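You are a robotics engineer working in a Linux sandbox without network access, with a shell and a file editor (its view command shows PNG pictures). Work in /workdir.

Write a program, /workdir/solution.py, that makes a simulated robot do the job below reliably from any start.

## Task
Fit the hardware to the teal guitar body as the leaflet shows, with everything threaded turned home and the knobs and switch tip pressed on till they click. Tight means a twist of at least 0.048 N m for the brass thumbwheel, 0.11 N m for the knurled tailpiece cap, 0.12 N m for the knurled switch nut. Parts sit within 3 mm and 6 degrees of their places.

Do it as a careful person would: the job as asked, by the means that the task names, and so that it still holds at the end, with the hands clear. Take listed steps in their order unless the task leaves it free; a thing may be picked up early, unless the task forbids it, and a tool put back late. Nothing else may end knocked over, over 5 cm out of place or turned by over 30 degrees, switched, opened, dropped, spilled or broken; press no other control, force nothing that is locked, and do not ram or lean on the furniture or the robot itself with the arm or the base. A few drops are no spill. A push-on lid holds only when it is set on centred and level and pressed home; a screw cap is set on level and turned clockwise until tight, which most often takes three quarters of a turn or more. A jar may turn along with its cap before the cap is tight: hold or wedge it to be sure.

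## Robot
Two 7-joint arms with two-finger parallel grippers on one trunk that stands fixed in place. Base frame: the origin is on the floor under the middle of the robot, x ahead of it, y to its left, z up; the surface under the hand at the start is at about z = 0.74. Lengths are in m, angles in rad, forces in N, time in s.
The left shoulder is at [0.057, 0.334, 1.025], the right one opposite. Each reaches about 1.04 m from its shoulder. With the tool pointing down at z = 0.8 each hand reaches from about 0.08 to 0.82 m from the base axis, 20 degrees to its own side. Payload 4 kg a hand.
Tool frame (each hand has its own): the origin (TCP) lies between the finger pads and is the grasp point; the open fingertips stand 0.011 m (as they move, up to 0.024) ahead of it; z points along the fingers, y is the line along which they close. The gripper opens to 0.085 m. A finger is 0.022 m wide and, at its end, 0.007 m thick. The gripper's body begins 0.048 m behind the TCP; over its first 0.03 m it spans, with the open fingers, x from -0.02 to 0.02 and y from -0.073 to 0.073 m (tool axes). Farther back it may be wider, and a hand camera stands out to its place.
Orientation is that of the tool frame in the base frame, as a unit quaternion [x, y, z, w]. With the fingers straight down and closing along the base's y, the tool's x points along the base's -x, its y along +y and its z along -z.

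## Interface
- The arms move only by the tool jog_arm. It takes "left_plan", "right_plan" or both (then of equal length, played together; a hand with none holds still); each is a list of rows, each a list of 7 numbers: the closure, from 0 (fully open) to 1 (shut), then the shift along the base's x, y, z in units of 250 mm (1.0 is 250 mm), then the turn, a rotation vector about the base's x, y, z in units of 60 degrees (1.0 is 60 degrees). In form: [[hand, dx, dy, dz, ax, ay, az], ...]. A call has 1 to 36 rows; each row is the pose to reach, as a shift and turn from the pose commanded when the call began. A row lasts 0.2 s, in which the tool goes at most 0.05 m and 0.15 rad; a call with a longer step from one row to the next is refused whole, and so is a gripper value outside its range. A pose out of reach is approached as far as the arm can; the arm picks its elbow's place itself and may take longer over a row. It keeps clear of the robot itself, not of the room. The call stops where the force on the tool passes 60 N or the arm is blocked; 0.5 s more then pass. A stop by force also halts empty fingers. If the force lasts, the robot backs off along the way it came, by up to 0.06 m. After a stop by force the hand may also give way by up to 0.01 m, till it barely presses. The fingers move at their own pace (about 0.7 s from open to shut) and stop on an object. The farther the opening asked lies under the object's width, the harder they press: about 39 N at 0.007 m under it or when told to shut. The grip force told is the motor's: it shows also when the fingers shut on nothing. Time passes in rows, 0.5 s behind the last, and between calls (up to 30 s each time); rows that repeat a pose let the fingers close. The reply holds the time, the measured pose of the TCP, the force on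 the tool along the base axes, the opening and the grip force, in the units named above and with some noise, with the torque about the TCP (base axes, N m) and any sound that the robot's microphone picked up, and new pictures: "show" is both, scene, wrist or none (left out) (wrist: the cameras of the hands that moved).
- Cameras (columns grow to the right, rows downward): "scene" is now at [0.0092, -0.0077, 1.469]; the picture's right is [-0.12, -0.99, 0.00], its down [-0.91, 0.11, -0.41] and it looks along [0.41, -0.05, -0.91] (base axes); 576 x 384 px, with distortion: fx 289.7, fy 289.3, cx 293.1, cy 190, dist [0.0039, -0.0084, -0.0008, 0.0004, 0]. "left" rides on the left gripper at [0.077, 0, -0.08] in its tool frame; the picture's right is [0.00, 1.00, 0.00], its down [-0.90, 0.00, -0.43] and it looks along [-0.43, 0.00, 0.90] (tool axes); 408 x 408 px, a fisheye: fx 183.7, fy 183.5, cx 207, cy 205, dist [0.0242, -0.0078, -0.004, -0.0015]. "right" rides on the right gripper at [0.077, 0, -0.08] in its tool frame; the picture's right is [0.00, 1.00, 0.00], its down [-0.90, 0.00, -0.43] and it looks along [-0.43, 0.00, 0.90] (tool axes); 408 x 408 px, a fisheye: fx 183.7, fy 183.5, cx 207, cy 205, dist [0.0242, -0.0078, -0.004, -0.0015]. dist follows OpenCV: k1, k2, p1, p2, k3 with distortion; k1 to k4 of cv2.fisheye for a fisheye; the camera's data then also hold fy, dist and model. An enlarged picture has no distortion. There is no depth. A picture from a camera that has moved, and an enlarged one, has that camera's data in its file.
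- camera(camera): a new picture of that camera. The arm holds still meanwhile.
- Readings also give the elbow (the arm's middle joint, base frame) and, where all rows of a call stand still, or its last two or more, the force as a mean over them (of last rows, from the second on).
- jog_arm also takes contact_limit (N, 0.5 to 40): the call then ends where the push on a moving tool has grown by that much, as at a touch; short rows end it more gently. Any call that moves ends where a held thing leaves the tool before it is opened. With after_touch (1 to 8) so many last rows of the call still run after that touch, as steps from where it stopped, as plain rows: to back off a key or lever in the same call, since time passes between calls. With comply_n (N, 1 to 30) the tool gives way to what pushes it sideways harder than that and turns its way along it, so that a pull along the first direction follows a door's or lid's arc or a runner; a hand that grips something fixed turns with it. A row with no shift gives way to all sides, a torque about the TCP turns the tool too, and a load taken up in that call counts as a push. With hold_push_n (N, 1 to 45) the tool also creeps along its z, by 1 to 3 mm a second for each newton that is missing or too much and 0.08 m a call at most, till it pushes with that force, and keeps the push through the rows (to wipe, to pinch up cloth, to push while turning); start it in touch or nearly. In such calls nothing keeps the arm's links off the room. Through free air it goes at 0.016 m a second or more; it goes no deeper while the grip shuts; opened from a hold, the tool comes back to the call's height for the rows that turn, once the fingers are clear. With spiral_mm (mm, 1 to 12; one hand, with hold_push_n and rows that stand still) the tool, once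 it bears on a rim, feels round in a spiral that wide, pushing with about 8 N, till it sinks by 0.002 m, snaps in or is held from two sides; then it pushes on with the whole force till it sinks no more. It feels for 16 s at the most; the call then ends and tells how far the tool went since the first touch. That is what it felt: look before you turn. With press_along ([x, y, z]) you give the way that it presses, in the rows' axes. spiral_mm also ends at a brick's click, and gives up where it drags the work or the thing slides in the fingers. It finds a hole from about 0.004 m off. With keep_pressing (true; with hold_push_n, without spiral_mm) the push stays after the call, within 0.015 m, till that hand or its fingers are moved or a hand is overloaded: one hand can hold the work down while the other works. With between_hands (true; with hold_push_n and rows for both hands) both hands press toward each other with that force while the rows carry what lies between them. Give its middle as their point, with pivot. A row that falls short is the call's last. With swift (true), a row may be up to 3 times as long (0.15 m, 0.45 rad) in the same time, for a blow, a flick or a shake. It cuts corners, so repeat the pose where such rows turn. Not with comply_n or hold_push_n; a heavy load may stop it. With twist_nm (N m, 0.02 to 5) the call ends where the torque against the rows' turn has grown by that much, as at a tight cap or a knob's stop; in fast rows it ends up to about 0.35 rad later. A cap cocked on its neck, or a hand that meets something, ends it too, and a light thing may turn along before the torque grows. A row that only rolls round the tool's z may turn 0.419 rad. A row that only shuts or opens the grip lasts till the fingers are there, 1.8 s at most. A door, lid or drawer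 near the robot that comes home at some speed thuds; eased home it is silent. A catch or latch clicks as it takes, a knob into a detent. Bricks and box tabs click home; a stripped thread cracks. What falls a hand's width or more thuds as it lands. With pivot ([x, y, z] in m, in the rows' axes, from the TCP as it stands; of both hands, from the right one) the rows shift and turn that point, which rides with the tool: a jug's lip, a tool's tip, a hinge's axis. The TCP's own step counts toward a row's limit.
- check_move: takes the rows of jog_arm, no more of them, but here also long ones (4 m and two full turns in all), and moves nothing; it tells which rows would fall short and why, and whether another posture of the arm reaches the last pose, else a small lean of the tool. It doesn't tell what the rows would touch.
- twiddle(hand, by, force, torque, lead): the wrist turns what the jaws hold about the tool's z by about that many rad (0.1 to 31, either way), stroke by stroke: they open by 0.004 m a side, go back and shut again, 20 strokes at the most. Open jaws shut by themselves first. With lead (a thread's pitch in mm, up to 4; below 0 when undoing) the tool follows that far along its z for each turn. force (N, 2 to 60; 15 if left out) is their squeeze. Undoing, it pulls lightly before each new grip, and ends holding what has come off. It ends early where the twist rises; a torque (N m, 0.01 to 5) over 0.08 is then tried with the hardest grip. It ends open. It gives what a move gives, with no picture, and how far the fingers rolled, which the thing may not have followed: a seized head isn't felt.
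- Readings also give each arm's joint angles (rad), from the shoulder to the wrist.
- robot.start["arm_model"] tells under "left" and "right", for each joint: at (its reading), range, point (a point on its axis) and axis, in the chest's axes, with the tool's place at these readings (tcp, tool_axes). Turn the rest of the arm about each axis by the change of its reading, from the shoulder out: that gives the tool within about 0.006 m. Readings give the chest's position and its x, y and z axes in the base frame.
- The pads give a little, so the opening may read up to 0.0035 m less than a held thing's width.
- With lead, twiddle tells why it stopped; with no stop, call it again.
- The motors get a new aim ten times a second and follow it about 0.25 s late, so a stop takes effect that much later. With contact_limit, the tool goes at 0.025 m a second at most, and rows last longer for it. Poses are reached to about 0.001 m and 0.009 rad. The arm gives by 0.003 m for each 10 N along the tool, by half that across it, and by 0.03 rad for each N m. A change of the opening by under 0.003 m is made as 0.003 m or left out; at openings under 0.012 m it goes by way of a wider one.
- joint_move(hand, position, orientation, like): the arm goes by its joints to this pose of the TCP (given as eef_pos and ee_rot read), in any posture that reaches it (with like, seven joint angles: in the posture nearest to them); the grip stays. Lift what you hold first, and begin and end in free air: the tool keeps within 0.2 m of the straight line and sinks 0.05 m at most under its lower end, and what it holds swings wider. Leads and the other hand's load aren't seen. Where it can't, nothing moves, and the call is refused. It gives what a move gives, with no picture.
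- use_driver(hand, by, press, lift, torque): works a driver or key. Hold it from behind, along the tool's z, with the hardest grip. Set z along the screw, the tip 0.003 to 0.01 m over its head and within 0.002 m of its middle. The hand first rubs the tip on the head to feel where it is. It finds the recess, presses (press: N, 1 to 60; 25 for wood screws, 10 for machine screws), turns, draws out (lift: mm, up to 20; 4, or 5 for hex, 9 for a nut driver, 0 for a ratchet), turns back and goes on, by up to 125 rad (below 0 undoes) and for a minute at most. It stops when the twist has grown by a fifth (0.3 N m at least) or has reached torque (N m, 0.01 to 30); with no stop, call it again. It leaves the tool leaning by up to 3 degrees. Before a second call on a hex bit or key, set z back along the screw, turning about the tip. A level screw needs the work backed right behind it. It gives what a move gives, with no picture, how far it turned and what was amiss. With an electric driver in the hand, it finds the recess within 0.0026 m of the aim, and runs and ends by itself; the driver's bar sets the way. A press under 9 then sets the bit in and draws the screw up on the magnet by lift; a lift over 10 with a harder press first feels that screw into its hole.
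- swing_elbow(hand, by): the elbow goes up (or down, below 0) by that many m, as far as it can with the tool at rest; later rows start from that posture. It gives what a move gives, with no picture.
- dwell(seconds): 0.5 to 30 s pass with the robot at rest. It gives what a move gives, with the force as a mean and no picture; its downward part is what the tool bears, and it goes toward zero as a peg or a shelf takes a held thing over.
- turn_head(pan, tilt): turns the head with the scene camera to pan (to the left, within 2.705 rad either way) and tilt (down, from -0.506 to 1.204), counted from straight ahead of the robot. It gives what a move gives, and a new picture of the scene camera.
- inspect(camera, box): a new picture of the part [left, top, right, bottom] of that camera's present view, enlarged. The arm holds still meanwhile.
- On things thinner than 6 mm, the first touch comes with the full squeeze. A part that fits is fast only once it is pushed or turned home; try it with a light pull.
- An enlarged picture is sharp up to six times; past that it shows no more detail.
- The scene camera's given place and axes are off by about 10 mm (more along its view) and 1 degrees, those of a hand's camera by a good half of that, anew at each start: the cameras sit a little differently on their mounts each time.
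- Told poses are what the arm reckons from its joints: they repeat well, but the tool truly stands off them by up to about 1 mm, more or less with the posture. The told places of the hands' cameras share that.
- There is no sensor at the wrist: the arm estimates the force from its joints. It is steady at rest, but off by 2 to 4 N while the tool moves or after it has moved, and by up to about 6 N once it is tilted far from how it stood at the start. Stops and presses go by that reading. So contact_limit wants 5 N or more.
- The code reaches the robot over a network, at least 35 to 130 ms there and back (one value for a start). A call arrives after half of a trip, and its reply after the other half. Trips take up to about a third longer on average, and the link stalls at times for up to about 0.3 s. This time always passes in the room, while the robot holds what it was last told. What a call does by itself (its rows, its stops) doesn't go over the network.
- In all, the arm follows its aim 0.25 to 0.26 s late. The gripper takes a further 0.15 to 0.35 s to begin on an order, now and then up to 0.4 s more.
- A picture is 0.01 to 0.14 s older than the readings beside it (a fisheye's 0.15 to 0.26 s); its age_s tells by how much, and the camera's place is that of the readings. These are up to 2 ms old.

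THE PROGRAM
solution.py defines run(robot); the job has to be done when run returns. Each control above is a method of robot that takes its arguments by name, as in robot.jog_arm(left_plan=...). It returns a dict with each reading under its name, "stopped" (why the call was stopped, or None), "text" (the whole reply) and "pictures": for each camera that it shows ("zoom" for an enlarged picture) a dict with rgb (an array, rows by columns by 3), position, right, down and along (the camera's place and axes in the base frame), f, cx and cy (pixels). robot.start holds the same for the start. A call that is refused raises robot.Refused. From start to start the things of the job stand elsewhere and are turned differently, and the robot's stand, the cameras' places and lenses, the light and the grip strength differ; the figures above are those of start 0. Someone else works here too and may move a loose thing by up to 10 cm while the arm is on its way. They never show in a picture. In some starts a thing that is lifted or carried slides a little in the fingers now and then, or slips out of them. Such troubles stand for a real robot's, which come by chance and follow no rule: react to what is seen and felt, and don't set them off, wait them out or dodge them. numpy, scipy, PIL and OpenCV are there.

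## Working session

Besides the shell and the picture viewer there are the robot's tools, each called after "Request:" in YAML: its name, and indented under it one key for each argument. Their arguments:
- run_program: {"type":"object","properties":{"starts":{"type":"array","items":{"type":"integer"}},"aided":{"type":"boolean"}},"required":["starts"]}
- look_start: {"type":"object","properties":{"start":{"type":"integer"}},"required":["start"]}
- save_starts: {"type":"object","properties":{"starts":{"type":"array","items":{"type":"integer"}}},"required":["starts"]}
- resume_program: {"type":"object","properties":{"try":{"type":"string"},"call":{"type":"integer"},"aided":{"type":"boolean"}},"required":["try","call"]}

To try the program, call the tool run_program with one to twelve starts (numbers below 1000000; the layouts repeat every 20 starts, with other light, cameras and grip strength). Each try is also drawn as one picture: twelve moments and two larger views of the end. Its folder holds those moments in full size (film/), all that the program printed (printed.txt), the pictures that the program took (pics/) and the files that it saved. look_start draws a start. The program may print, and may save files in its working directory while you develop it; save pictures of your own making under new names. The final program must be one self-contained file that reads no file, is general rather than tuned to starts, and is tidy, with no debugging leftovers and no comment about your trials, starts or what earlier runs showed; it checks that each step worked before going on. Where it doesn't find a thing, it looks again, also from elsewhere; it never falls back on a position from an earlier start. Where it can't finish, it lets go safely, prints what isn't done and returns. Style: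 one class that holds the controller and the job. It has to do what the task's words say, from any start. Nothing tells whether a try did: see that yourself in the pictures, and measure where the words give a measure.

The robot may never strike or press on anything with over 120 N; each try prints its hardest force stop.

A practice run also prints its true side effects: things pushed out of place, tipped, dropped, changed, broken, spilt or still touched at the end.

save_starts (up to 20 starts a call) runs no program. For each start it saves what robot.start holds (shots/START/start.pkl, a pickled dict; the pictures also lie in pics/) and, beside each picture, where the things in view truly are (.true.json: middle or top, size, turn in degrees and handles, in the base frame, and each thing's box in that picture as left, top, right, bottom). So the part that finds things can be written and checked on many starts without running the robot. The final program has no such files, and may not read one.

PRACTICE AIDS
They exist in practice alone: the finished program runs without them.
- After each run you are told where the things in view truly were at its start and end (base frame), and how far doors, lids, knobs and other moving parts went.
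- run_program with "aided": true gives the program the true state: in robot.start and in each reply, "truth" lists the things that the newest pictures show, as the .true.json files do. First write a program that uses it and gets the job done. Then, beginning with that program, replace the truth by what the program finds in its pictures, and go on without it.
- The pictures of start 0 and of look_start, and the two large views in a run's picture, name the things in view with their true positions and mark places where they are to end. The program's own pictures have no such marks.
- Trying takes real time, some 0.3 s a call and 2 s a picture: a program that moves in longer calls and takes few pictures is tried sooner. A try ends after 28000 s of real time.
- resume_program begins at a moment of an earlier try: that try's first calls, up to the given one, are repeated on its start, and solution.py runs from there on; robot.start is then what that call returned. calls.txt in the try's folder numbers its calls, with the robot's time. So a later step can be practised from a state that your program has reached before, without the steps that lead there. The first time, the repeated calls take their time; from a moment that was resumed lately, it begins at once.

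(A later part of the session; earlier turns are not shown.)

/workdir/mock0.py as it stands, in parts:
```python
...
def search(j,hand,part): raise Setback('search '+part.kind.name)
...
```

```bash
cd /workdir; cat t_pol.py; cat exp10.py; cat exp8.py
```

```text
exec(open('offl.py').read()); import re
def evidence(kind,T,views,reaches=(1.2,0.7)):
    T,_=fit_part(kind,T,views,(1,1,1,0.05,0.05,0.05),(1.5,1,0.7))
    seen=[sight(v,kind.solids,T,step=1.2) for v in views]; tot=hole=n=0
    for s in seen:
        t=edge_terms(s,chained(s.chain,{'thing':T}),0.6)
        if t is None: continue
        h=(np.hypot(*s.points[t.usable][:,:2].T)<kind.solids[-1].r[0]+0.1)&(s.points[t.usable][:,2]<0.1)
        tot+=(t.support-0.5).sum(); hole+=(t.support[h]-0.5).sum(); n+=h.sum()
    return np.array([tot,hole,n])
K={k.name:k for k in KINDS}; rows=[]
for f in sorted(glob.glob('runs/01[789]_start*/log.txt'))[int(sys.argv[1])::2]:
    k=None
    for l in open(f):
        if m:=re.search(r'examined (.*?) \[.*fit ([\d.]+)',l): k=K[m[1]]; ft=float(m[2])
        if (m:=re.search(r'-> (\d+_(examine|hover))',l)) and k in (BRIDGE,SILVER,BLACK,JACK) and m[2]=="hover" and ft>0.6:
            d=pickle.load(open(f[:-7]+m[1]+'.pkl','rb')); views=[unpack(v) for v in d['views']]; T=d['poses'][0]
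            a,b=evidence(k,T,views),evidence(k,T@shift(z=k.height)@spin(x=math.pi),views)
            rows.append((k.name,m[2],round(math.degrees(tilt_of(T))),a,b,f[5:-8]+'/'+m[1]))
pickle.dump(rows,open(f'/tmp/pol{sys.argv[1]}.pkl','wb'))
# (inset, gap, squeeze, press)
V={0:[(6,0.8,0,2),(4.5,0.8,0,2),(3,0.8,0,2),(2,0.8,0,2),(1,0.8,0,2)],
   5:[(6,0.8,26,4),(4.5,0.8,26,4),(3,0.8,26,4),(2,0.8,26,4),(1,0.8,26,4)],
   12:[(3,2.0,0,1),(3,0.3,0,1),(-5,0,0,1)]}
def run(robot):
    j=seeded(robot); j.park('left'); h='right'
    for q in j.parts:
        if q.kind is NUT: q.misses=0
    p=j.next_part(h,NUT); j.pick(h,p); j.set_down(h)
    p=j.next_part(h,WASHER); j.pick(h,p)
    B=j.boards[h]; floor=j.table+8
    # front edge of the board, right of the stands
    E=B@shift(-160,-62,8)@spin(z=math.pi)   # x outward
    yaw=heading(E[:3,0])+math.pi
    tool=upright((0,0,0),yaw); tool=shift(*(apply(E,(-20,0,0))-(tool@p.in_hand)[:3,3]))@shift(z=2.5)@tool
    j.carry(h,shift(z=10)@tool); j.move(h,tool,pace=0.1); j.let_go(h); p.pose=lying_level(WASHER,p.pose,0,floor)
    for inset,gap,squeeze,press in V[j.s]:
        j.note('=====',inset,gap,squeeze,press); log=[]
        def see():
            j.open_to(h,40)
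            try: views=j.views_round(h,outline_of(p.kind,p.pose),yaw,16); j.locate(p,views,9)
            except Setback: j.search(h,p); views=j.views_round(h,outline_of(p.kind,p.pose),yaw,16); j.locate(p,views,9)
            line=[block(20,60,0.5,-1,0,at=(-20,0),rims=[1],sides=False)]
            seen=[sight(v,line,E,step=1.0,others=[(WASHER.solids,p.pose)]) for v in views]
            for s in seen: k=s.points[:,0]>-0.1; s.points,s.tangents=s.points[k],s.tangents[k]
            f=adjust(seen,{'thing':E},{'thing':(E,[3,1e-3,0.3,1e-5,1e-5,0.02])},(3,2,1,0.7))
            j.show('edge',views,[(line,f['thing'])])
            at=apply(inverse(f['thing']),p.pose[:3,3]); log.append(('edge',round(twist_of(inverse(E)@f['thing'])[0],2),round(support(seen,f),2),'washer',at.round(2).tolist(),round(math.degrees(tilt_of(p.pose)))))
            return f['thing'],at
        F,at=see()
        j.open_to(h,12); top=upright((*p.pose[:2,3],floor+2+tip_reach(12)),yaw)
        j.travel(h,shift(z=8)@top); j.move(h,shift(z=-1-press)@top,pace=0.08); log.append(('press',j.state[h+'_ft_force'][2]))
        j.aim[h]=shift(z=-1-press)@top
        d=F[:3,0]*(-inset-at[0]); j.jog(h,[shift(*(d*s))@j.aim[h] for s in np.linspace(0,1,int(norm(d)/3)+3)]); log.append(('moved',(j.tool(h)[:3,3]-top[:3,3]-d).round(1).tolist()))
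        j.move(h,shift(z=25)@j.aim[h],pace=0.15); p.pose=shift(*d)@p.pose
        F,at=see()
        if inset<0:
            g=j.plan_grasp(h,p); log.append(g and (g.cost,g.direct)); j.pick(h,p); log.append(j.width(h)); print(log); break
        goal=upright(apply(F,(11+gap,at[1],-6+tip_reach(30))),yaw); j.open_to(h,38)
        j.travel(h,shift(z=14)@goal); j.move(h,shift(z=8)@goal,pace=0.2); short=j.feel(h,goal,2,1); log.append(('short',round(short,1),apply(inverse(F),j.tool(h)[:3,3]).round(1).tolist()))
        j.grip(h,squeeze); log.append(('grip',round(j.width(h),1),j.state[h+'_grasp_force']))
        j.show('low',[j.look(h,outline_of(p.kind,p.pose),14)],[])
        j.jog(h,[shift(z=z)@goal for z in np.linspace(0,12,6)]); j.rest(3); log.append(('up',round(j.width(h),1),j.state[h+'_grasp_force']))
        j.show('up',[j.look(h,outline_of(p.kind,shift(z=12)@p.pose),14)],[])
        print((inset,gap,squeeze,press),log)
        j.aim[h]=j.tool(h); back=shift(*(F[:3,0]*-26))@goal; held=j.width(h)>27
        if held: j.move(h,shift(z=12)@back,shift(z=6.5)@back,pace=0.2); p.pose=shift(*(F[:3,0]*-26))@p.pose
        j.grip(h,38); j.move(h,shift(z=30)@j.aim[h])
# (item, drop fraction or None)
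PLANS={0:[(0,None),(1,0.5),(2,0.5),(4,0.6)],1:[(0,None),(1,None),(3,0.8),(5,0.2)],2:[(19,None),(6,0.7),(10,0.5)],3:[(0,0.9),(19,0.5),(13,0.5)],
       5:[('flip',6),(19,None)],6:[(13,None),('flip',14),(19,0.9)],10:[(8,0.6),(10,0.9),(15,0.5)],11:[(6,0.3),(7,0.95),(9,0.7)],12:[(12,0.4),(17,0.8),(19,None)],
       13:[(14,0.6),(19,0.2),(0,None)],14:[(12,0.9),(16,0.95),(8,0.2)],17:[(0,0.2),(2,0.9),(4,0.95),(13,0.9)]}
DROP=[None]
_carry=GuitarJob.carry; _jog=GuitarJob.jog; _grip=GuitarJob.grip
def carry(j,hand,goal):
    if DROP[0] is None: return _carry(j,hand,goal)
    frac,DROP[0]=DROP[0],None
    def jog(j,hand,poses,closures=None,**o):
        GuitarJob.jog=_jog
        n=max(int(len(poses)*frac),4); part=j.held[hand]; wide=1-(part.span+8)/85
        j.note('INJECT DROP',frac,n,len(poses))
        _jog(j,hand,poses[:n],[j.closure[hand]]*(n-3)+[wide]*3) if False else j.robot.jog_arm(**{hand+'_plan':[[c,*((T[:3,3]-j.aim[hand][:3,3])/250),*(turn_of(T@inverse(j.aim[hand]))*3/math.pi)] for T,c in zip(poses[:n],[j.closure[hand]]*(n-3)+[wide]*3)]})
        j.rest(1.0); j.aim[hand]=j.tool(hand); _jog(j,hand,[j.aim[hand]])
        raise Setback('injected drop')
    GuitarJob.jog=jog
    return _carry(j,hand,goal)
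GuitarJob.carry=carry
def grip(j,hand,width):
    pad=width==0 and j.current is PAD
    _grip(j,hand,21.6 if pad and j.s in (1,13) else width)
    if pad:
        W=[(round(j.width(hand),1),j.state[hand+'_grasp_force'])]
        for _ in range(4): j.rest(0.5); W.append((round(j.width(hand),1),j.state[hand+'_grasp_force']))
        j.note('PAD GRIP',W)
GuitarJob.grip=grip
def run(robot):
    j=seeded(robot); j.park('right'); j.park('left')
    for item,arg in PLANS[j.s]:
        if item=='flip':
            seat=j.seats[arg]; h=seat.kind.hand; j.current=seat.kind; j.note('===== flip',arg)
            p=j.next_part(h,seat.kind); p.pose=p.last_pose=righted(p.kind,p.pose,-UP); p.sided=True
            def step():
                if p.pose is None: j.search(h,p)
                j.pick(h,p); j.set_down(h); j.locate(p,j.views_round(h,outline_of(p.kind,p.pose),0,14),9)
            j.note('FLIPPED',j.persist(h,step,lambda:tilt_of(p.pose)<0.1,5)); p.sided=False
            item,arg=arg,None
        seat=j.seats[item]; h=seat.kind.hand; j.current=seat.kind; DROP[0]=arg
        j.note('=====',seat.kind.name,item,arg)
        ok=j.persist(h,lambda:j.fit(h,seat),lambda:seat.done,7)
        print(seat.kind.name,ok)
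        if not ok: j.persist(h,lambda:j.recover(h),lambda:True,1)
    for hand in sorted(j.working): j.park(hand)
```

```bash
cd /workdir; cat exp9.py; cat runs/020_*/printed.txt | cut -c1-330 | head -70
```

```text
# (preload, pitch, along, widths, roll)
V={0:[(0.3,0,0,[27],0),(0.3,0,0,[34,31,28],0),(4,0,0,[27],0),(10,0,0,[27],0),(10,0,0,[0],0),(20,0,0,[27],0),(-0.5,0,0,[27],0)],
   1:[(1,20,8,[27],0),(6,20,8,[27],0),(1,-20,-8,[27],0),(1,-40,-9,[27],0),(6,-40,-9,[27],0),(6,-40,-9,[0],0),(1,0,8,[27],0)],
   3:[(1,0,0,[29],0),(5,0,0,[29],0),(1,0,0,[27],4),(8,0,0,[27],4),(3,0,0,[32,29,26,23],0),(15,0,0,[32,29,26,23],0),(15,0,0,[0],0)]}
def run(robot):
    j=seeded(robot); j.park('left'); h='right'
    p=j.next_part(h,WASHER); j.pick(h,p); j.set_down(h)
    r=robot.check_move(right_plan=[[0,0,0,0.2,0,0,0],[0,3,0,0,0,0,0],[0,0,0,0,0,-1.5,0]]); print({k:v for k,v in r.items() if k!='pictures'})
    r=robot.check_move(right_plan=[[0,0,0,0.2,0,0,0]]); print(r['text'])
    for n,(pre,pitch,along,widths,roll) in enumerate(V[j.s]):
        j.note('=====',pre,pitch,along,widths,roll)
        yaw=easy_yaw(h,p.pose[:3,3]); j.open_to(h,37)
        try: j.locate(p,j.views_round(h,outline_of(p.kind,p.pose),yaw,12),9)
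        except Setback: j.search(h,p)
        floor=j.table+8
        tips=shift(*p.pose[:2,3],floor)@spin(z=yaw)@shift(x=-along*math.cos(math.radians(pitch)))@spin(y=math.radians(pitch))@spin(x=math.radians(roll))@shift(z=tip_reach(30))@DOWN
        low=min(apply(tips,[(x,y,tip_reach(30)-(1.4 if abs(x)>7 else 0)) for x in (-9.6,-6,6,9.6) for y in (-21,21)])[:,2])
        tips=shift(z=floor-low)@tips
        j.travel(h,shift(z=12)@tips); j.move(h,shift(z=3)@tips,pace=0.2)
        log=[]
        for z in (0.5,-pre):
            j.jog(h,[shift(z=z)@tips]*3); log.append((z,round(j.tool(h)[2,3]-tips[2,3],2),j.state[h+'_ft_force'][2]))
        for w in widths:
            j.grip(h,w); log.append(('w',w,round(j.width(h),1),j.state[h+'_grasp_force'],round(j.tool(h)[2,3]-tips[2,3],2),j.state[h+'_ft_force'][2]))
        j.show('low',[j.look(h,outline_of(p.kind,p.pose),14)],[])
        st=j.jog(h,[shift(z=z)@tips for z in np.linspace(-pre,10,8)]); log.append(('up',st,round(j.width(h),1),j.state[h+'_grasp_force']))
        j.show('up',[j.look(h,outline_of(p.kind,shift(z=5)@p.pose),14)],[])
        if j.width(h)>26 and j.state[h+'_grasp_force']>1:
            j.grip(h,0); log.append(('shut',round(j.width(h),1)))
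        print((pre,pitch,along,widths,roll),log)
        j.aim[h]=j.tool(h); j.move(h,shift(z=1.5)@tips,pace=0.2); j.grip(h,38); j.move(h,shift(z=30)@tips)
{'stopped': None, 'text': 'right hand would fall short: row 2, 3 (row 2: joint 4 at its end (1 is at the shoulder); short by 0.437 m and 0.0 rad; another posture of the arm reaches the last pose)', 'right hand would fall short': 'row 2, 3 (row 2: joint 4 at its end (1 is at the shoulder); short by 0.437 m and 0.0 rad; another po
every row is in reach
(0.3, 0, 0, [27], 0) [(0.5, np.float64(0.54), 0.0), (-0.3, np.float64(-0.46), 0.6), ('w', 27, 27.1, 0.0, np.float64(1.34), 3.8), ('up', None, 27.1, 0.1)]
(0.3, 0, 0, [34, 31, 28], 0) [(0.5, np.float64(0.46), 0.4), (-0.3, np.float64(-0.64), -0.9), ('w', 34, 34.3, 0.0, np.float64(-0.54), -0.9), ('w', 31, 31.2, 0.1, np.float64(-0.44), -1.4), ('w', 28, 26.4, 1.2, np.float64(1.46), 4.4), ('up', None, 26.4, 0.0)]
(4, 0, 0, [27], 0) [(0.5, np.float64(0.8), 1.3), (-4, np.float64(-0.6), 6.4), ('w', 27, 25.7, 2.9, np.float64(1.9), 11.3), ('up', 'stopped in row 6 (right hand): the held thing left the tool; the commanded pose is now the measured one', 28.1, 0.3)]
(10, 0, 0, [27], 0) [(0.5, np.float64(0.38), 1.0), (-10, np.float64(-1.12), 20.7), ('w', 27, 27.6, 6.3, np.float64(-0.02), 21.1), ('up', 'stopped in row 7 (right hand): the held thing left the tool; the commanded pose is now the measured one', 26.4, 0.0)]
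(10, 0, 0, [0], 0) [(0.5, np.float64(0.43), -0.3), (-10, np.float64(-1.27), 19.5), ('w', 0, 0.0, 29.4, np.float64(1.73), 24.3), ('up', 'stopped in row 8 (right hand): the held thing left the tool; the commanded pose is now the measured one', 0.0, 31.2)]
(20, 0, 0, [27], 0) [(0.5, np.float64(0.3), -0.7), (-20, np.float64(-1.4), 41.2), ('w', 27, 30.5, 15.3, np.float64(-0.4), 43.4), ('up', 'stopped in row 8 (right hand): the held thing left the tool; the commanded pose is now the measured one', 26.4, 0.1)]
(-0.5, 0, 0, [27], 0) [(0.5, np.float64(0.55), 0.8), (0.5, np.float64(0.65), 0.9), ('w', 27, 27.1, 0.0, np.float64(1.55), 2.2), ('up', None, 27.1, 0.0)]
{'stopped': None, 'text': 'right hand would fall short: row 2, 3 (row 2: joint 4 at its end (1 is at the shoulder); short by 0.348 m and 0.0 rad; no clear posture reaches the last pose from here; it does with the tool turned by [0.0, 0.07, -0.244] rad about the base axes)', 'right hand would fall short': 'row 2, 3 (row 2: joint 
every row is in reach
(1, 20, 8, [27], 0) [(0.5, np.float64(0.3), 1.8), (-1, np.float64(0.3), 4.4), ('w', 27, 27.5, 3.2, np.float64(1.1), 5.7), ('up', 'stopped in row 6 (right hand): the held thing left the tool; the commanded pose is now the measured one', 26.4, 0.1)]
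(6, 20, 8, [27], 0) [(0.5, np.float64(0.96), 2.2), (-6, np.float64(0.26), 17.3), ('w', 27, 28.8, 3.6, np.float64(1.16), 18.1), ('up', 'stopped in row 6 (right hand): the held thing left the tool; the commanded pose is now the measured one', 24.9, 0.1)]
(1, -20, -8, [27], 0) [(0.5, np.float64(0.69), -1.9), (-1, np.float64(0.19), 2.5), ('w', 27, 27.5, 2.2, np.float64(1.79), 6.3), ('up', 'stopped in row 7 (right hand): the held thing left the tool; the commanded pose is now the measured one', 26.4, 0.1)]
Traceback (most recent call last):
  File "solution.py", line 1960, in run
    j.travel(h,shift(z=12)@tips); j.move(h,shift(z=3)@tips,pace=0.2)
    ~~~~~~~~^^^^^^^^^^^^^^^^^^^^
  File "solution.py", line 1102, in travel
    self.move(hand, *(within_reach(hand, shift(z=rise) @ T) for T in ends), goal)
    ~~~~~~~~~^^^^^^^^^^^^^^^^^^^^^^^^^^^^^^^^^^^^^^^^^^^^^^^^^^^^^^^^^^^^^^^^^^^^
  File "solution.py", line 1043, in move
    raise Setback(f"the {hand} arm fell {off:.0f} mm short")
<run_path>.Setback: the right arm fell 97 mm short
{'stopped': None, 'text': 'right hand would fall short: row 2, 3 (row 2: joint 4 at its end (1 is at the shoulder); short by 0.472 m and 0.0 rad; another posture of the arm reaches the last pose)', 'right hand would fall short': 'row 2, 3 (row 2: joint 4 at its end (1 is at the shoulder); short by 0.472 m and 0.0 rad; another po
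every row is in reach
(1, 0, 0, [29], 0) [(0.5, np.float64(0.61), 0.4), (-1, np.float64(-0.59), 0.2), ('w', 29, 29.6, 0.4, np.float64(-0.19), 2.0), ('up', None, 29.2, 0.0)]
(5, 0, 0, [29], 0) [(0.5, np.float64(0.69), -1.6), (-5, np.float64(-0.91), 7.8), ('w', 29, 27.2, 2.7, np.float64(1.49), 11.8), ('up', None, 30.4, 0.2)]
(1, 0, 0, [27], 4) [(0.5, np.float64(0.72), -0.9), (-1, np.float64(-0.48), -1.3), ('w', 27, 27.2, 0.2, np.float64(-0.38), -1.4), ('up', None, 27.2, 0.1)]
(8, 0, 0, [27], 4) [(0.5, np.float64(0.74), -0.4), (-8, np.float64(-1.76), 11.3), ('w', 27, 27.5, 1.0, np.float64(-0.66), 12.2), ('up', None, 27.2, 0.1)]
(3, 0, 0, [32, 29, 26, 23], 0) [(0.5, np.float64(1.0), -0.5), (-3, np.float64(-1.1), 1.8), ('w', 32, 30.8, 0.0, np.float64(-0.7), 3.1), ('w', 29, 28.4, 1.2, np.float64(0.4), 7.1), ('w', 26, 26.0, 2.6, np.float64(1.6), 9.4), ('w', 23, 23.6, 1.5, np.float64(1.8), 8.2), ('up', 'stopped in row 6 (right hand): the held thing left the
(15, 0, 0, [32, 29, 26, 23], 0) [(0.5, np.float64(0.29), -0.7), (-15, np.float64(-1.71), 25.7), ('w', 32, 31.6, 4.1, np.float64(-0.91), 27.4), ('w', 29, 31.3, 8.7, np.float64(-0.81), 27.0), ('w', 26, 28.4, 10.9, np.float64(-0.31), 28.7), ('w', 23, 25.2, 9.8, np.float64(1.39), 30.7), ('up', 'stopped in row 8 (right hand): the hel
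(15, 0, 0, [0], 0) [(0.5, np.float64(1.25), 0.3), (-15, np.float64(-1.35), 24.6), ('w', 0, 6.8, 7.9, np.float64(1.95), 32.3), ('up', 'stopped in row 8 (right hand): the held thing left the tool; the commanded pose is now the measured one', 0.0, 13.7)]
```

```bash
cd /workdir; grep -n -B7 -A3 "mm short" runs/019_*/log.txt runs/018_*/log.txt | grep -v -- "->" | cut -c1-300 | head -70
```

```text
runs/019_start6/log.txt-18-[55s 45r #38] examined switch nut [ 330.72 -301.56  756.83] [-0.16  0.22 -0.14] tilt 180.00 fit 0.93 colour 0.00
runs/019_start6/log.txt-20-[60s 51r #41] hover [-0.33 -0.19  0.24] fit 0.96 yaw, tip 0.79 [ 0.    0.42 -0.  ] cost 28.59 (29.4, 19.4) False depth 11.25
runs/019_start6/log.txt-22-[63s 53r #43] gripped 19.10 36.90 short 0.52 [ 0.36  0.66 -0.73  0.02  0.24  0.04]
runs/019_start6/log.txt-23-[64s 54r #44] setting down switch nut lean 64.17 tilt 92.07 fall 0.00 yaw, tip -0.79 [ 0.   -1.12 -0.  ] [ 403.94 -320.85  768.67] cost 15.34
runs/019_start6/log.txt-24-[72s 61r #46] touched down 2.71 [1.368, 1.258, 0.517, 2.429, -1.459, -0.557, -0.55] 18.70
runs/019_start6/log.txt:25:[77s 66r #49] SETBACK the right arm fell 196 mm short 
runs/019_start6/log.txt-26-[91s 75r #53] unwound [0.649, 0.794, -0.506, 2.531, -1.684, -1.349, -0.173] [-0.073, 0.269, -0.422, 1.593, 0.115, 1.302, 0.19]
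runs/019_start6/log.txt-27-[99s 84r #59] examined switch nut [ 414.37 -334.86  756.5 ] [-2.67 -0.99 -0.23] tilt 90.00 fit 0.86 colour 0.00
--
runs/019_start6/log.txt-68-[250s 257r #147] examined switch nut [ 342.04 -384.94  749.93] [-0.28 -0.17  0.57] tilt 180.00 fit 0.89 colour 0.00
runs/019_start6/log.txt-70-[257s 266r #150] hover [-0.71 -0.22 -0.27] fit 0.94 yaw, tip -0.79 [0.   0.21 0.  ] cost 31.92 (29.4, 19.4) False depth 4.95
runs/019_start6/log.txt-72-[260s 268r #152] gripped 18.70 37.10 short -0.16 [-0.11 -0.25  0.06 -0.08  0.08 -0.07]
runs/019_start6/log.txt-73-[261s 270r #153] setting down switch nut lean 64.17 tilt 103.91 fall 0.30 yaw, tip -1.05 [ 0.   -1.12  0.  ] [ 326.94 -356.73  768.65] cost 18.56
runs/019_start6/log.txt-74-[267s 278r #155] touched down 2.32 [1.768, 1.524, 0.942, 2.449, -0.648, 0.248, -1.524] 18.70
runs/019_start6/log.txt:75:[275s 288r #158] SETBACK the right arm fell 328 mm short 
runs/019_start6/log.txt-76-[290s 298r #162] unwound [1.485, 0.843, 0.51, 2.534, 1.005, 0.681, -3.07] [-0.08, 0.272, -0.435, 1.593, 0.119, 1.304, 0.19]
runs/019_start6/log.txt-77-[296s 305r #168] examined switch nut [ 339.94 -372.45  757.26] [1.21 3.7  0.53] tilt 90.00 fit 0.75 colour 0.00
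--
runs/018_start20/log.txt-503-[3884s 4525r #1575] in hand [0.   0.03 0.11] [-0.02  0.06  0.  ] 0.89 | slid [-0.11  0.03  0.22] [-0.07  0.02  0.  ] 0.90 w 23.20
runs/018_start20/log.txt-505-[3884s 4525r #1575] target [-0.05 -0.16 -0.17] -0.00 fit 0.21
runs/018_start20/log.txt-507-[3884s 4525r #1575] SETBACK the body has moved 
runs/018_start20/log.txt-508-[3888s 4532r #1577] setting down black knob lean 14.78 tilt 6.16 fall 0.00 yaw, tip -0.52 [ 0.    0.26 -0.  ] [487.62 305.64 774.78] cost 0.50
runs/018_start20/log.txt:509:[3891s 4535r #1578] SETBACK the left arm fell 16 mm short 
runs/018_start20/log.txt-510-[3902s 4544r #1582] unwound [0.529, 0.855, 0.635, 1.655, -0.375, 1.018, 0.742] [-0.265, 0.297, -0.639, 1.597, 0.182, 1.312, 0.129]
runs/018_start20/log.txt-511-[3902s 4544r #1582] setting down black knob lean 14.78 tilt 6.16 fall 0.00 yaw, tip -0.52 [ 0.    0.26 -0.  ] [487.62 305.64 774.78] cost 0.50
runs/018_start20/log.txt-512-[3906s 4548r #1584] touched down 0.72 [-0.15, 0.857, -0.449, 1.656, 0.501, 0.998, -0.017] 22.90
--
runs/018_start20/log.txt-598-[4135s 4723r #1757] hover [ 0.33 -0.2  -0.05] fit 0.92 yaw, tip -0.26 [ 0.  0. -0.] cost 0.03 (33.5, 23.5) True depth 13.60
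runs/018_start20/log.txt-600-[4138s 4724r #1759] gripped 23.50 25.20 short -0.47 [ 0.23 -0.22 -0.43  0.07 -0.14  0.04]
runs/018_start20/log.txt-601-[4145s 4731r #1766] target [-0.63 -0.02 -0.29] -0.02 fit 0.82
runs/018_start20/log.txt-603-[4148s 4736r #1769] in hand [-0.34  0.1  -0.5 ] [ 0.01 -3.8   0.  ] 0.53 | slid [ 0.6   0.04 -2.8 ] [  0.23 -10.36   0.02] 0.90 w 22.30
runs/018_start20/log.txt:605:[4150s 4739r #1770] SETBACK the left arm fell 18 mm short 
runs/018_start20/log.txt-606-[4158s 4749r #1774] unwound [0.208, 0.688, -0.827, 1.881, 0.648, 0.696, -0.038] [-0.288, 0.3, -0.667, 1.599, 0.188, 1.309, 0.126]
runs/018_start20/log.txt-607-[4158s 4749r #1774] setting down black knob lean 5.42 tilt 4.81 fall 0.00 yaw, tip -1.31 [-0.   -0.09  0.  ] [481.14 311.21 773.66] cost 0.85
runs/018_start20/log.txt-608-[4163s 4754r #1776] touched down 1.91 [-0.374, 0.737, -0.513, 1.953, 0.49, 0.545, 0.864] 22.30
```

```bash
cd /workdir; cat runs/021_*/printed.txt | sed 's/np.float64//g' | cut -c1-420; ls runs/021_start5 | head -40
```

```text
(6, 0.8, 0, 2) [('edge', (-0.16), 0.98, 'washer', [-19.89, -0.28, 0.74], 0), ('press', 8.8), ('moved', [1.4, -0.0, -0.2]), ('edge', (-0.36), 0.98, 'washer', [-8.58, -0.14, 0.7], 0), ('short', 0.4, [11.2, -0.2, 19.3]), ('grip', 0.0, 27.7), ('up', 0.0, 28.1)]
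(4.5, 0.8, 0, 2) [('edge', (0.0), 0.0, 'washer', [-57.23, 35.13, 0.49], 0), ('press', 7.1), ('moved', [1.8, -0.6, -0.3]), ('edge', (-0.62), 0.76, 'washer', [-8.38, 36.24, 0.02], 0), ('short', 0.1, [11.2, 36.2, 19.1]), ('grip', 0.0, 28.8), ('up', 0.0, 31.7)]
(3, 0.8, 0, 2) [('edge', (-0.57), 0.71, 'washer', [-14.4, 34.92, 0.75], 0), ('press', 8.1), ('moved', [3.3, -0.0, -0.4]), ('edge', (-0.5), 0.63, 'washer', [-3.17, 35.31, -0.55], 19), ('short', 5.2, [11.4, 35.7, 24.1]), ('grip', 6.7, 37.8), ('up', 0.0, 31.3)]
(2, 0.8, 0, 2) [('edge', (-2.81), 0.48, 'washer', [-5.67, 49.31, -3.07], 18), ('press', 6.7), ('moved', [1.9, -0.3, -0.9]), ('edge', (-2.75), 0.31, 'washer', [-4.07, 49.75, -3.35], 18), ('short', -0.4, [11.7, 50.2, 18.6]), ('grip', 0.0, 32.3), ('up', 0.0, 31.3)]
(1, 0.8, 0, 2) [('edge', (-2.43), 0.53, 'washer', [-34.94, 112.55, -6.93], 0), ('press', 0.2), ('moved', [-0.4, -0.6, -3.0]), ('edge', (-2.06), 0.11, 'washer', [-35.89, 112.16, -6.53], 0), ('short', -0.4, [12.2, 112.3, 18.6]), ('grip', 0.0, 27.9), ('up', 0.0, 27.7)]
(3, 2.0, 0, 1) [('edge', (-0.63), 0.87, 'washer', [-19.25, 0.05, 1.05], 0), ('press', 2.0), ('moved', [0.1, -0.2, -0.6]), ('edge', (-0.6), 0.87, 'washer', [-11.45, 0.0, 0.34], 0), ('short', -0.7, [13.0, 0.0, 18.2]), ('grip', 0.0, 26.9), ('up', 0.0, 26.6)]
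(3, 0.3, 0, 1) [('edge', (-0.76), 0.85, 'washer', [-14.12, -0.54, 0.97], 0), ('press', 2.1), ('moved', [0.7, 0.1, -0.6]), ('edge', (-0.54), 0.86, 'washer', [-5.95, -0.73, 0.16], 0), ('short', 5.0, [10.7, -0.5, 24.0]), ('grip', 0.0, 23.5), ('up', 0.0, 27.2)]
[('edge', (-0.67), 0.82, 'washer', [-6.01, 2.14, 0.87], 0), ('press', 1.8), ('moved', [0.4, -0.0, -0.6]), ('edge', (-0.6), 0.82, 'washer', [7.6, 1.97, -2.35], 19), ((11.060094567065317), True), 28.400000000000002]
(6, 0.8, 26, 4) [('edge', (-0.33), 0.9, 'washer', [-19.11, -0.42, 1.35], 0), ('press', 13.8), ('moved', [4.8, -0.5, -0.1]), ('edge', (-0.47), 0.88, 'washer', [-7.4, 0.18, 0.77], 0), ('short', 0.2, [11.4, -0.0, 19.1]), ('grip', 25.5, 0.2), ('up', 25.5, 0.1)]
(4.5, 0.8, 26, 4) [('edge', (-0.53), 0.86, 'washer', [-7.53, -0.21, 1.11], 0), ('press', 11.7), ('moved', [3.5, 0.0, -0.6]), ('edge', (-0.35), 0.83, 'washer', [-5.79, 0.09, 0.92], 0), ('short', 5.7, [11.3, 0.4, 24.7]), ('grip', 25.9, 1.4), ('up', 25.5, 0.1)]
(3, 0.8, 26, 4) [('edge', (-0.97), 0.88, 'washer', [-6.92, 0.09, 0.41], 0), ('press', 10.8), ('moved', [3.0, 0.1, -0.6]), ('edge', (-0.91), 0.89, 'washer', [-3.6, 0.06, 0.84], 0), ('short', 0.6, [11.5, -0.5, 19.5]), ('grip', 26.9, 3.5), ('up', 26.9, 3.2)]
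(2, 0.8, 26, 4) [('edge', (-0.73), 0.88, 'washer', [-4.66, -0.02, 0.52], 0), ('press', 13.8), ('moved', [2.5, -0.2, -0.3]), ('edge', (-0.89), 0.89, 'washer', [-1.9, -0.42, 1.09], 0), ('short', 0.7, [11.2, -0.9, 19.6]), ('grip', 28.0, 4.3), ('up', 28.0, 4.7)]
(1, 0.8, 26, 4) [('edge', (-1.0), 0.87, 'washer', [-28.73, -0.6, 1.44], 0), ('press', 12.4), ('moved', [3.1, -0.6, -0.5]), ('edge', (-1.0), 0.89, 'washer', [-3.35, -0.36, 0.41], 0), ('short', -0.3, [11.5, -0.1, 18.7]), ('grip', 27.3, 4.5), ('up', 27.3, 4.7)]
000_examine.jpg
000_examine.pkl
001_hover.jpg
001_hover.pkl
002_examine.jpg
002_examine.pkl
003_hover.jpg
003_hover.pkl
004_examine.jpg
004_examine.pkl
005_edge.jpg
005_edge.pkl
006_examine.jpg
006_examine.pkl
007_edge.jpg
007_edge.pkl
008_low.jpg
008_low.pkl
009_up.jpg
009_up.pkl
010_examine.jpg
010_examine.pkl
011_edge.jpg
011_edge.pkl
012_examine.jpg
012_examine.pkl
013_edge.jpg
013_edge.pkl
014_low.jpg
014_low.pkl
015_up.jpg
015_up.pkl
016_examine.jpg
016_examine.pkl
017_edge.jpg
017_edge.pkl
018_examine.jpg
018_examine.pkl
019_edge.jpg
019_edge.pkl
```

```bash
cd /workdir; cat lg.sh; grep -v -- "->" runs/019_start6/log.txt | sed -n '40,130p' | grep -v -E "hover|target|in hand|over entry" | cut -c1-220
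```

```text
#!/bin/bash
# lg.sh run start from to [maxlines]
cut -c1-230 runs/$1_start$2/log.txt | sed -n "/$3/,/$4/p" | sed -E 's/; the commanded pose.*//; s/ [0-9]+r #/ #/; s/yaw, tip.*cost/cost/; s/\| slid.*\] / /; s/ +/ /g' | awk '/ -> /{printf " <%s>", $NF; next}{printf "\n%s", $0}' | head -${5:-60}; echo
[192s 195r #117] gripped 19.10 36.50 short -0.10 [-0.22 -0.01  0.09  0.02 -0.05 -0.14]
[193s 197r #118] setting down switch nut lean 68.18 tilt 111.77 fall 0.00 yaw, tip -1.05 [-0.   -1.19 -0.  ] [ 327.87 -358.33  767.54] cost 17.95
[202s 207r #120] touched down 2.78 [1.218, 1.248, 0.188, 2.389, -1.925, -0.801, -0.419] 19.10
[216s 217r #124] unwound [1.243, 1.192, 0.133, 2.367, -2.037, -0.862, -0.33] [-0.058, 0.267, -0.398, 1.593, 0.105, 1.302, 0.206]
[224s 226r #130] examined switch nut [ 338.77 -377.48  756.17] [ 0.29 -0.81 -0.57] tilt 90.00 fit 0.30 colour 0.00
[224s 226r #130] SETBACK the switch nut isn't where it was expected 
[238s 239r #141] found switch nut [ 342.32 -384.77  749.36] tilt 180.00 fit 0.86 effort 1
[250s 257r #147] examined switch nut [ 342.04 -384.94  749.93] [-0.28 -0.17  0.57] tilt 180.00 fit 0.89 colour 0.00
[260s 268r #152] gripped 18.70 37.10 short -0.16 [-0.11 -0.25  0.06 -0.08  0.08 -0.07]
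[261s 270r #153] setting down switch nut lean 64.17 tilt 103.91 fall 0.30 yaw, tip -1.05 [ 0.   -1.12  0.  ] [ 326.94 -356.73  768.65] cost 18.56
[267s 278r #155] touched down 2.32 [1.768, 1.524, 0.942, 2.449, -0.648, 0.248, -1.524] 18.70
[275s 288r #158] SETBACK the right arm fell 328 mm short 
[290s 298r #162] unwound [1.485, 0.843, 0.51, 2.534, 1.005, 0.681, -3.07] [-0.08, 0.272, -0.435, 1.593, 0.119, 1.304, 0.19]
[296s 305r #168] examined switch nut [ 339.94 -372.45  757.26] [1.21 3.7  0.53] tilt 90.00 fit 0.75 colour 0.00
[306s 313r #173] gripped 17.20 36.20 short 0.45 [-0.12 -0.7  -3.02  0.26  0.33 -0.06]
[307s 315r #174] setting down switch nut lean 46.82 tilt 19.51 fall 0.00 yaw, tip 2.09 [ 0.   -0.82  0.  ] [ 564.23 -304.14  773.68] cost 11.75
[310s 318r #175]     jog_arm ['stopped in row 13 (right hand): the held thing left the tool; the commanded pose is now the measured one']
[310s 318r #175] SETBACK the switch nut slipped out of the fingers 
[323s 332r #187] found switch nut [ 389.36 -358.92  749.48] tilt 0.00 fit 0.85 effort 1
[342s 353r #199] examined switch nut [ 389.41 -359.01  749.7 ] [ 0.05 -0.09  0.22] tilt 0.00 fit 0.88 colour 0.00
[351s 364r #204] gripped 18.70 36.80 short -0.42 [-0.16  0.26  0.2  -0.07  0.13  0.  ]
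[362s 377r #210] lowered 0 foot 7.42 wanted 7.40 [-0.12 -0.09] [-0.5, -0.3, 0.7] 18.70
[366s 384r #212] lowered 1.20 foot 7.32 wanted 7.40 [-0.12 -0.09] [-0.6, -0.1, 1.0] 18.70
[382s 401r #218] strokes None [ 1.08 -0.35 -0.04] -0.38 [0.5, 0.0, -0.7]
[393s 418r #219] strokes None [ 0.58 -0.05  0.16] -0.46 [0.1, 0.1, -0.8]
[404s 430r #220] strokes None [ 1.18 -0.35 -0.14] -0.44 [-0.7, 0.0, -1.3]
[414s 442r #221] strokes None [-0.02  0.25  0.36] -0.45 [0.2, -0.5, 0.4]
[425s 454r #222] strokes None [ 0.68 -0.35  0.16] -0.60 [-1.0, 0.4, -1.0]
[460s 492r #223]     twiddle ['fingers rolled: 7.994', 'strokes: 4']
[487s 524r #224]     twiddle ['fingers rolled: 3.386', 'strokes: 4', 'stopped: the twist at the wrist rose to the torque asked for']
[524s 561r #225]     twiddle ['fingers rolled: 7.994', 'strokes: 4']
[574s 599r #226]     twiddle ['fingers rolled: 7.994', 'strokes: 5']
[617s 633r #227]     twiddle ['fingers rolled: 7.994', 'strokes: 4']
[670s 675r #228]     twiddle ['fingers rolled: 7.994', 'strokes: 7']
[672s 676r #229] SETBACK the switch nut didn't come tight 
[675s 677r #231] ===== switch tip 19 0.90
[695s 691r #244] examined switch tip [ 370.78 -354.75  755.71] [ 0.03 -0.28  0.04] tilt 0.00 fit 0.87 colour 0.00
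[702s 696r #249] gripped 9.90 36.90 short -0.60 [ 0.24  0.09  0.59  0.02 -0.26  0.02]
[703s 696r #250] INJECT DROP 0.90 16 18
[710s 701r #252] SETBACK injected drop 
[724s 710r #264] found switch tip [342.38 -83.2  791.92] tilt 0.00 fit 0.89 effort 1
[739s 721r #276] examined switch tip [342.38 -83.37 791.29] [-0.   -0.17 -0.63] tilt 0.00 fit 0.98 colour 0.00
[746s 726r #281] gripped 9.70 36.70 short -0.22 [ 0.68 -0.13  0.22  0.08  0.01 -0.1 ]
[753s 735r #287] lowered 0 foot 21.55 wanted 21.50 [0.22 0.23] [-0.5, -0.7, 4.5] 9.70
[756s 737r #288]     jog_arm ['heard: snap']
[756s 737r #288] pushed 13.75 [-3.3, -3.1, 21.1] 1
[762s 742r #294] checked [ 0.02  0.15 -0.17] 0.08 fit 0.91 colour 0.00
```

```bash
cd /workdir; python3 - <<'E'
import glob,re
for f in sorted(glob.glob('runs/01[89]_start*/log.txt')):
    out=[];cur=None
    for l in open(f):
        if m:=re.search(r'===== (.*)',l): cur=[m[1][:12]]; out.append(cur)
        if m:=re.search(r"rolled: ([\d.]+)', 'strokes: (\d+)'(.*)",l): cur.append(f"{float(m[1]):.1f}/{m[2]}"+('T' if 'torque asked' in m[3] else '?'+m[3][:60] if len(m[3])>2 else ''))
    o=[' '.join(c) for c in out if len(c)>1]
    if o: print(f[5:-8],' | '.join(o))
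E
sed -n 1,200p runs/019_start6/printed.txt | cut -c1-300 | tail -12; ls runs/019_start6 | grep -v -E 'pkl|jpg'
```

```text
018_start20 thumbwheel 6 8.0/4 8.0/5 8.0/4 8.0/4 8.0/4 8.0/4 8.0/4 8.0/4 8.0/4 8.0/4 8.0/4 8.0/4 8.0/4 8.0/4 8.0/4 8.0/4 8.0/4 8.0/4 8.0/4 8.0/4 8.0/4 8.0/4 8.0/4 8.0/4 8.0/4 8.0/4 8.0/4 8.0/4 8.0/4 8.0/4 8.0/4 8.0/4 8.0/4 8.0/4 8.0/4 8.0/4 8.0/4 8.0/5 8.0/4 8.0/4 8.0/4 8.0/4 | thumbwheel 7 0.0/2T 0.0/2T | tailpiece ca 0.9/2T 0.5/2T | tailpiece ca 0.2/2T 1.2/4T | switch nut 1 8.0/4 4.4/4T 0.0/2T
018_start21 thumbwheel 6 0.0/2T 0.0/2T | thumbwheel 7 0.0/2T 0.0/2T | tailpiece ca 0.2/2T 0.0/2T | tailpiece ca 0.6/2T 0.4/2T | switch nut 1 8.0/4 2.9/4T 0.0/2T
018_start22 thumbwheel 6 0.0/2T 0.0/2T | thumbwheel 7 0.0/2T 0.0/2T | tailpiece ca 0.2/2T 0.0/2T | tailpiece ca 0.2/2T 1.1/3T | switch nut 1 8.0/4 4.6/4T 0.5/2T
018_start23 thumbwheel 6 0.2/2T 0.0/2T | thumbwheel 7 0.0/2T 0.0/2T | tailpiece ca 0.2/2T 0.0/2T | tailpiece ca 0.2/2T 0.0/2T | switch nut 1 8.0/4 3.9/4T 0.0/2T
018_start24 thumbwheel 6 0.0/2T 0.0/2T | thumbwheel 7 0.0/2T 0.2/2T | tailpiece ca 0.2/2T 0.0/2T | tailpiece ca 0.2/2T 0.0/2T | switch nut 1 8.0/4 4.9/4T 0.0/2T
018_start25 thumbwheel 6 0.0/2T 0.0/2T | thumbwheel 7 0.0/2T 0.0/2T | tailpiece ca 0.0/2T 0.0/2T | tailpiece ca 0.2/2T 0.0/2T
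018_start26 thumbwheel 6 0.0/2T 0.0/2T | thumbwheel 7 0.0/2T 0.1/2T | tailpiece ca 0.0/2T 0.0/2T | tailpiece ca 0.0/2T 0.0/2T | switch nut 1 8.0/4 3.1/4T 0.0/2T
018_start27 thumbwheel 6 0.0/2T 0.0/2T | thumbwheel 7 0.0/2T 0.0/2T | tailpiece ca 0.9/2T 0.0/2T | tailpiece ca 0.2/2T 0.0/2T | switch nut 1 8.0/4 3.9/4T 0.0/2T
018_start28 thumbwheel 6 0.0/2T 0.0/2T | thumbwheel 7 0.0/2T 0.0/2T | tailpiece ca 0.0/2T 0.0/2T | tailpiece ca 0.0/2T 0.0/2T | switch nut 1 8.0/4 3.2/4T 0.0/2T
018_start29 thumbwheel 6 0.0/2T 0.0/2T | thumbwheel 7 0.0/2T 0.0/2T | tailpiece ca 0.4/2T 0.0/2T | tailpiece ca 0.2/2T 0.0/2T | switch nut 1 8.0/4 4.2/4T 0.0/2T
018_start30 thumbwheel 6 0.3/2T 0.0/2T | thumbwheel 7 0.3/2T 0.0/2T | tailpiece ca 0.4/2T 0.0/2T | tailpiece ca 0.2/2T 0.0/2T | switch nut 1 8.0/4 4.4/4T 0.0/2T
018_start31 thumbwheel 6 0.0/2T 0.0/2T | thumbwheel 7 0.0/2T 0.0/2T | tailpiece ca 0.3/2T 0.0/2T | tailpiece ca 0.0/2T 0.0/2T | switch nut 1 8.0/4 3.8/4T 0.0/2T
019_start10 tailpiece ca 0.2/2T 0.0/2T
019_start11 thumbwheel 6 0.0/2T 0.0/2T | thumbwheel 7 0.2/2T 0.0/2T
019_start13 switch nut 1 8.0/4 3.1/4T 0.0/2T
019_start6 switch nut 1 8.0/4 3.4/4T 8.0/4 8.0/5 8.0/4 8.0/7
switch washer True
Setback: the right arm fell 196 mm short.
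Setback: the switch nut slides over its thread and must be turned over.
Setback: the switch nut isn't where it was expected.
Setback: the right arm fell 328 mm short.
Setback: the switch nut slipped out of the fingers.
Setback: the switch nut didn't come tight.
switch nut False
Setback: injected drop.
switch tip True
calls.txt
film
film.png
log.txt
pics
printed.txt
solution.py
```

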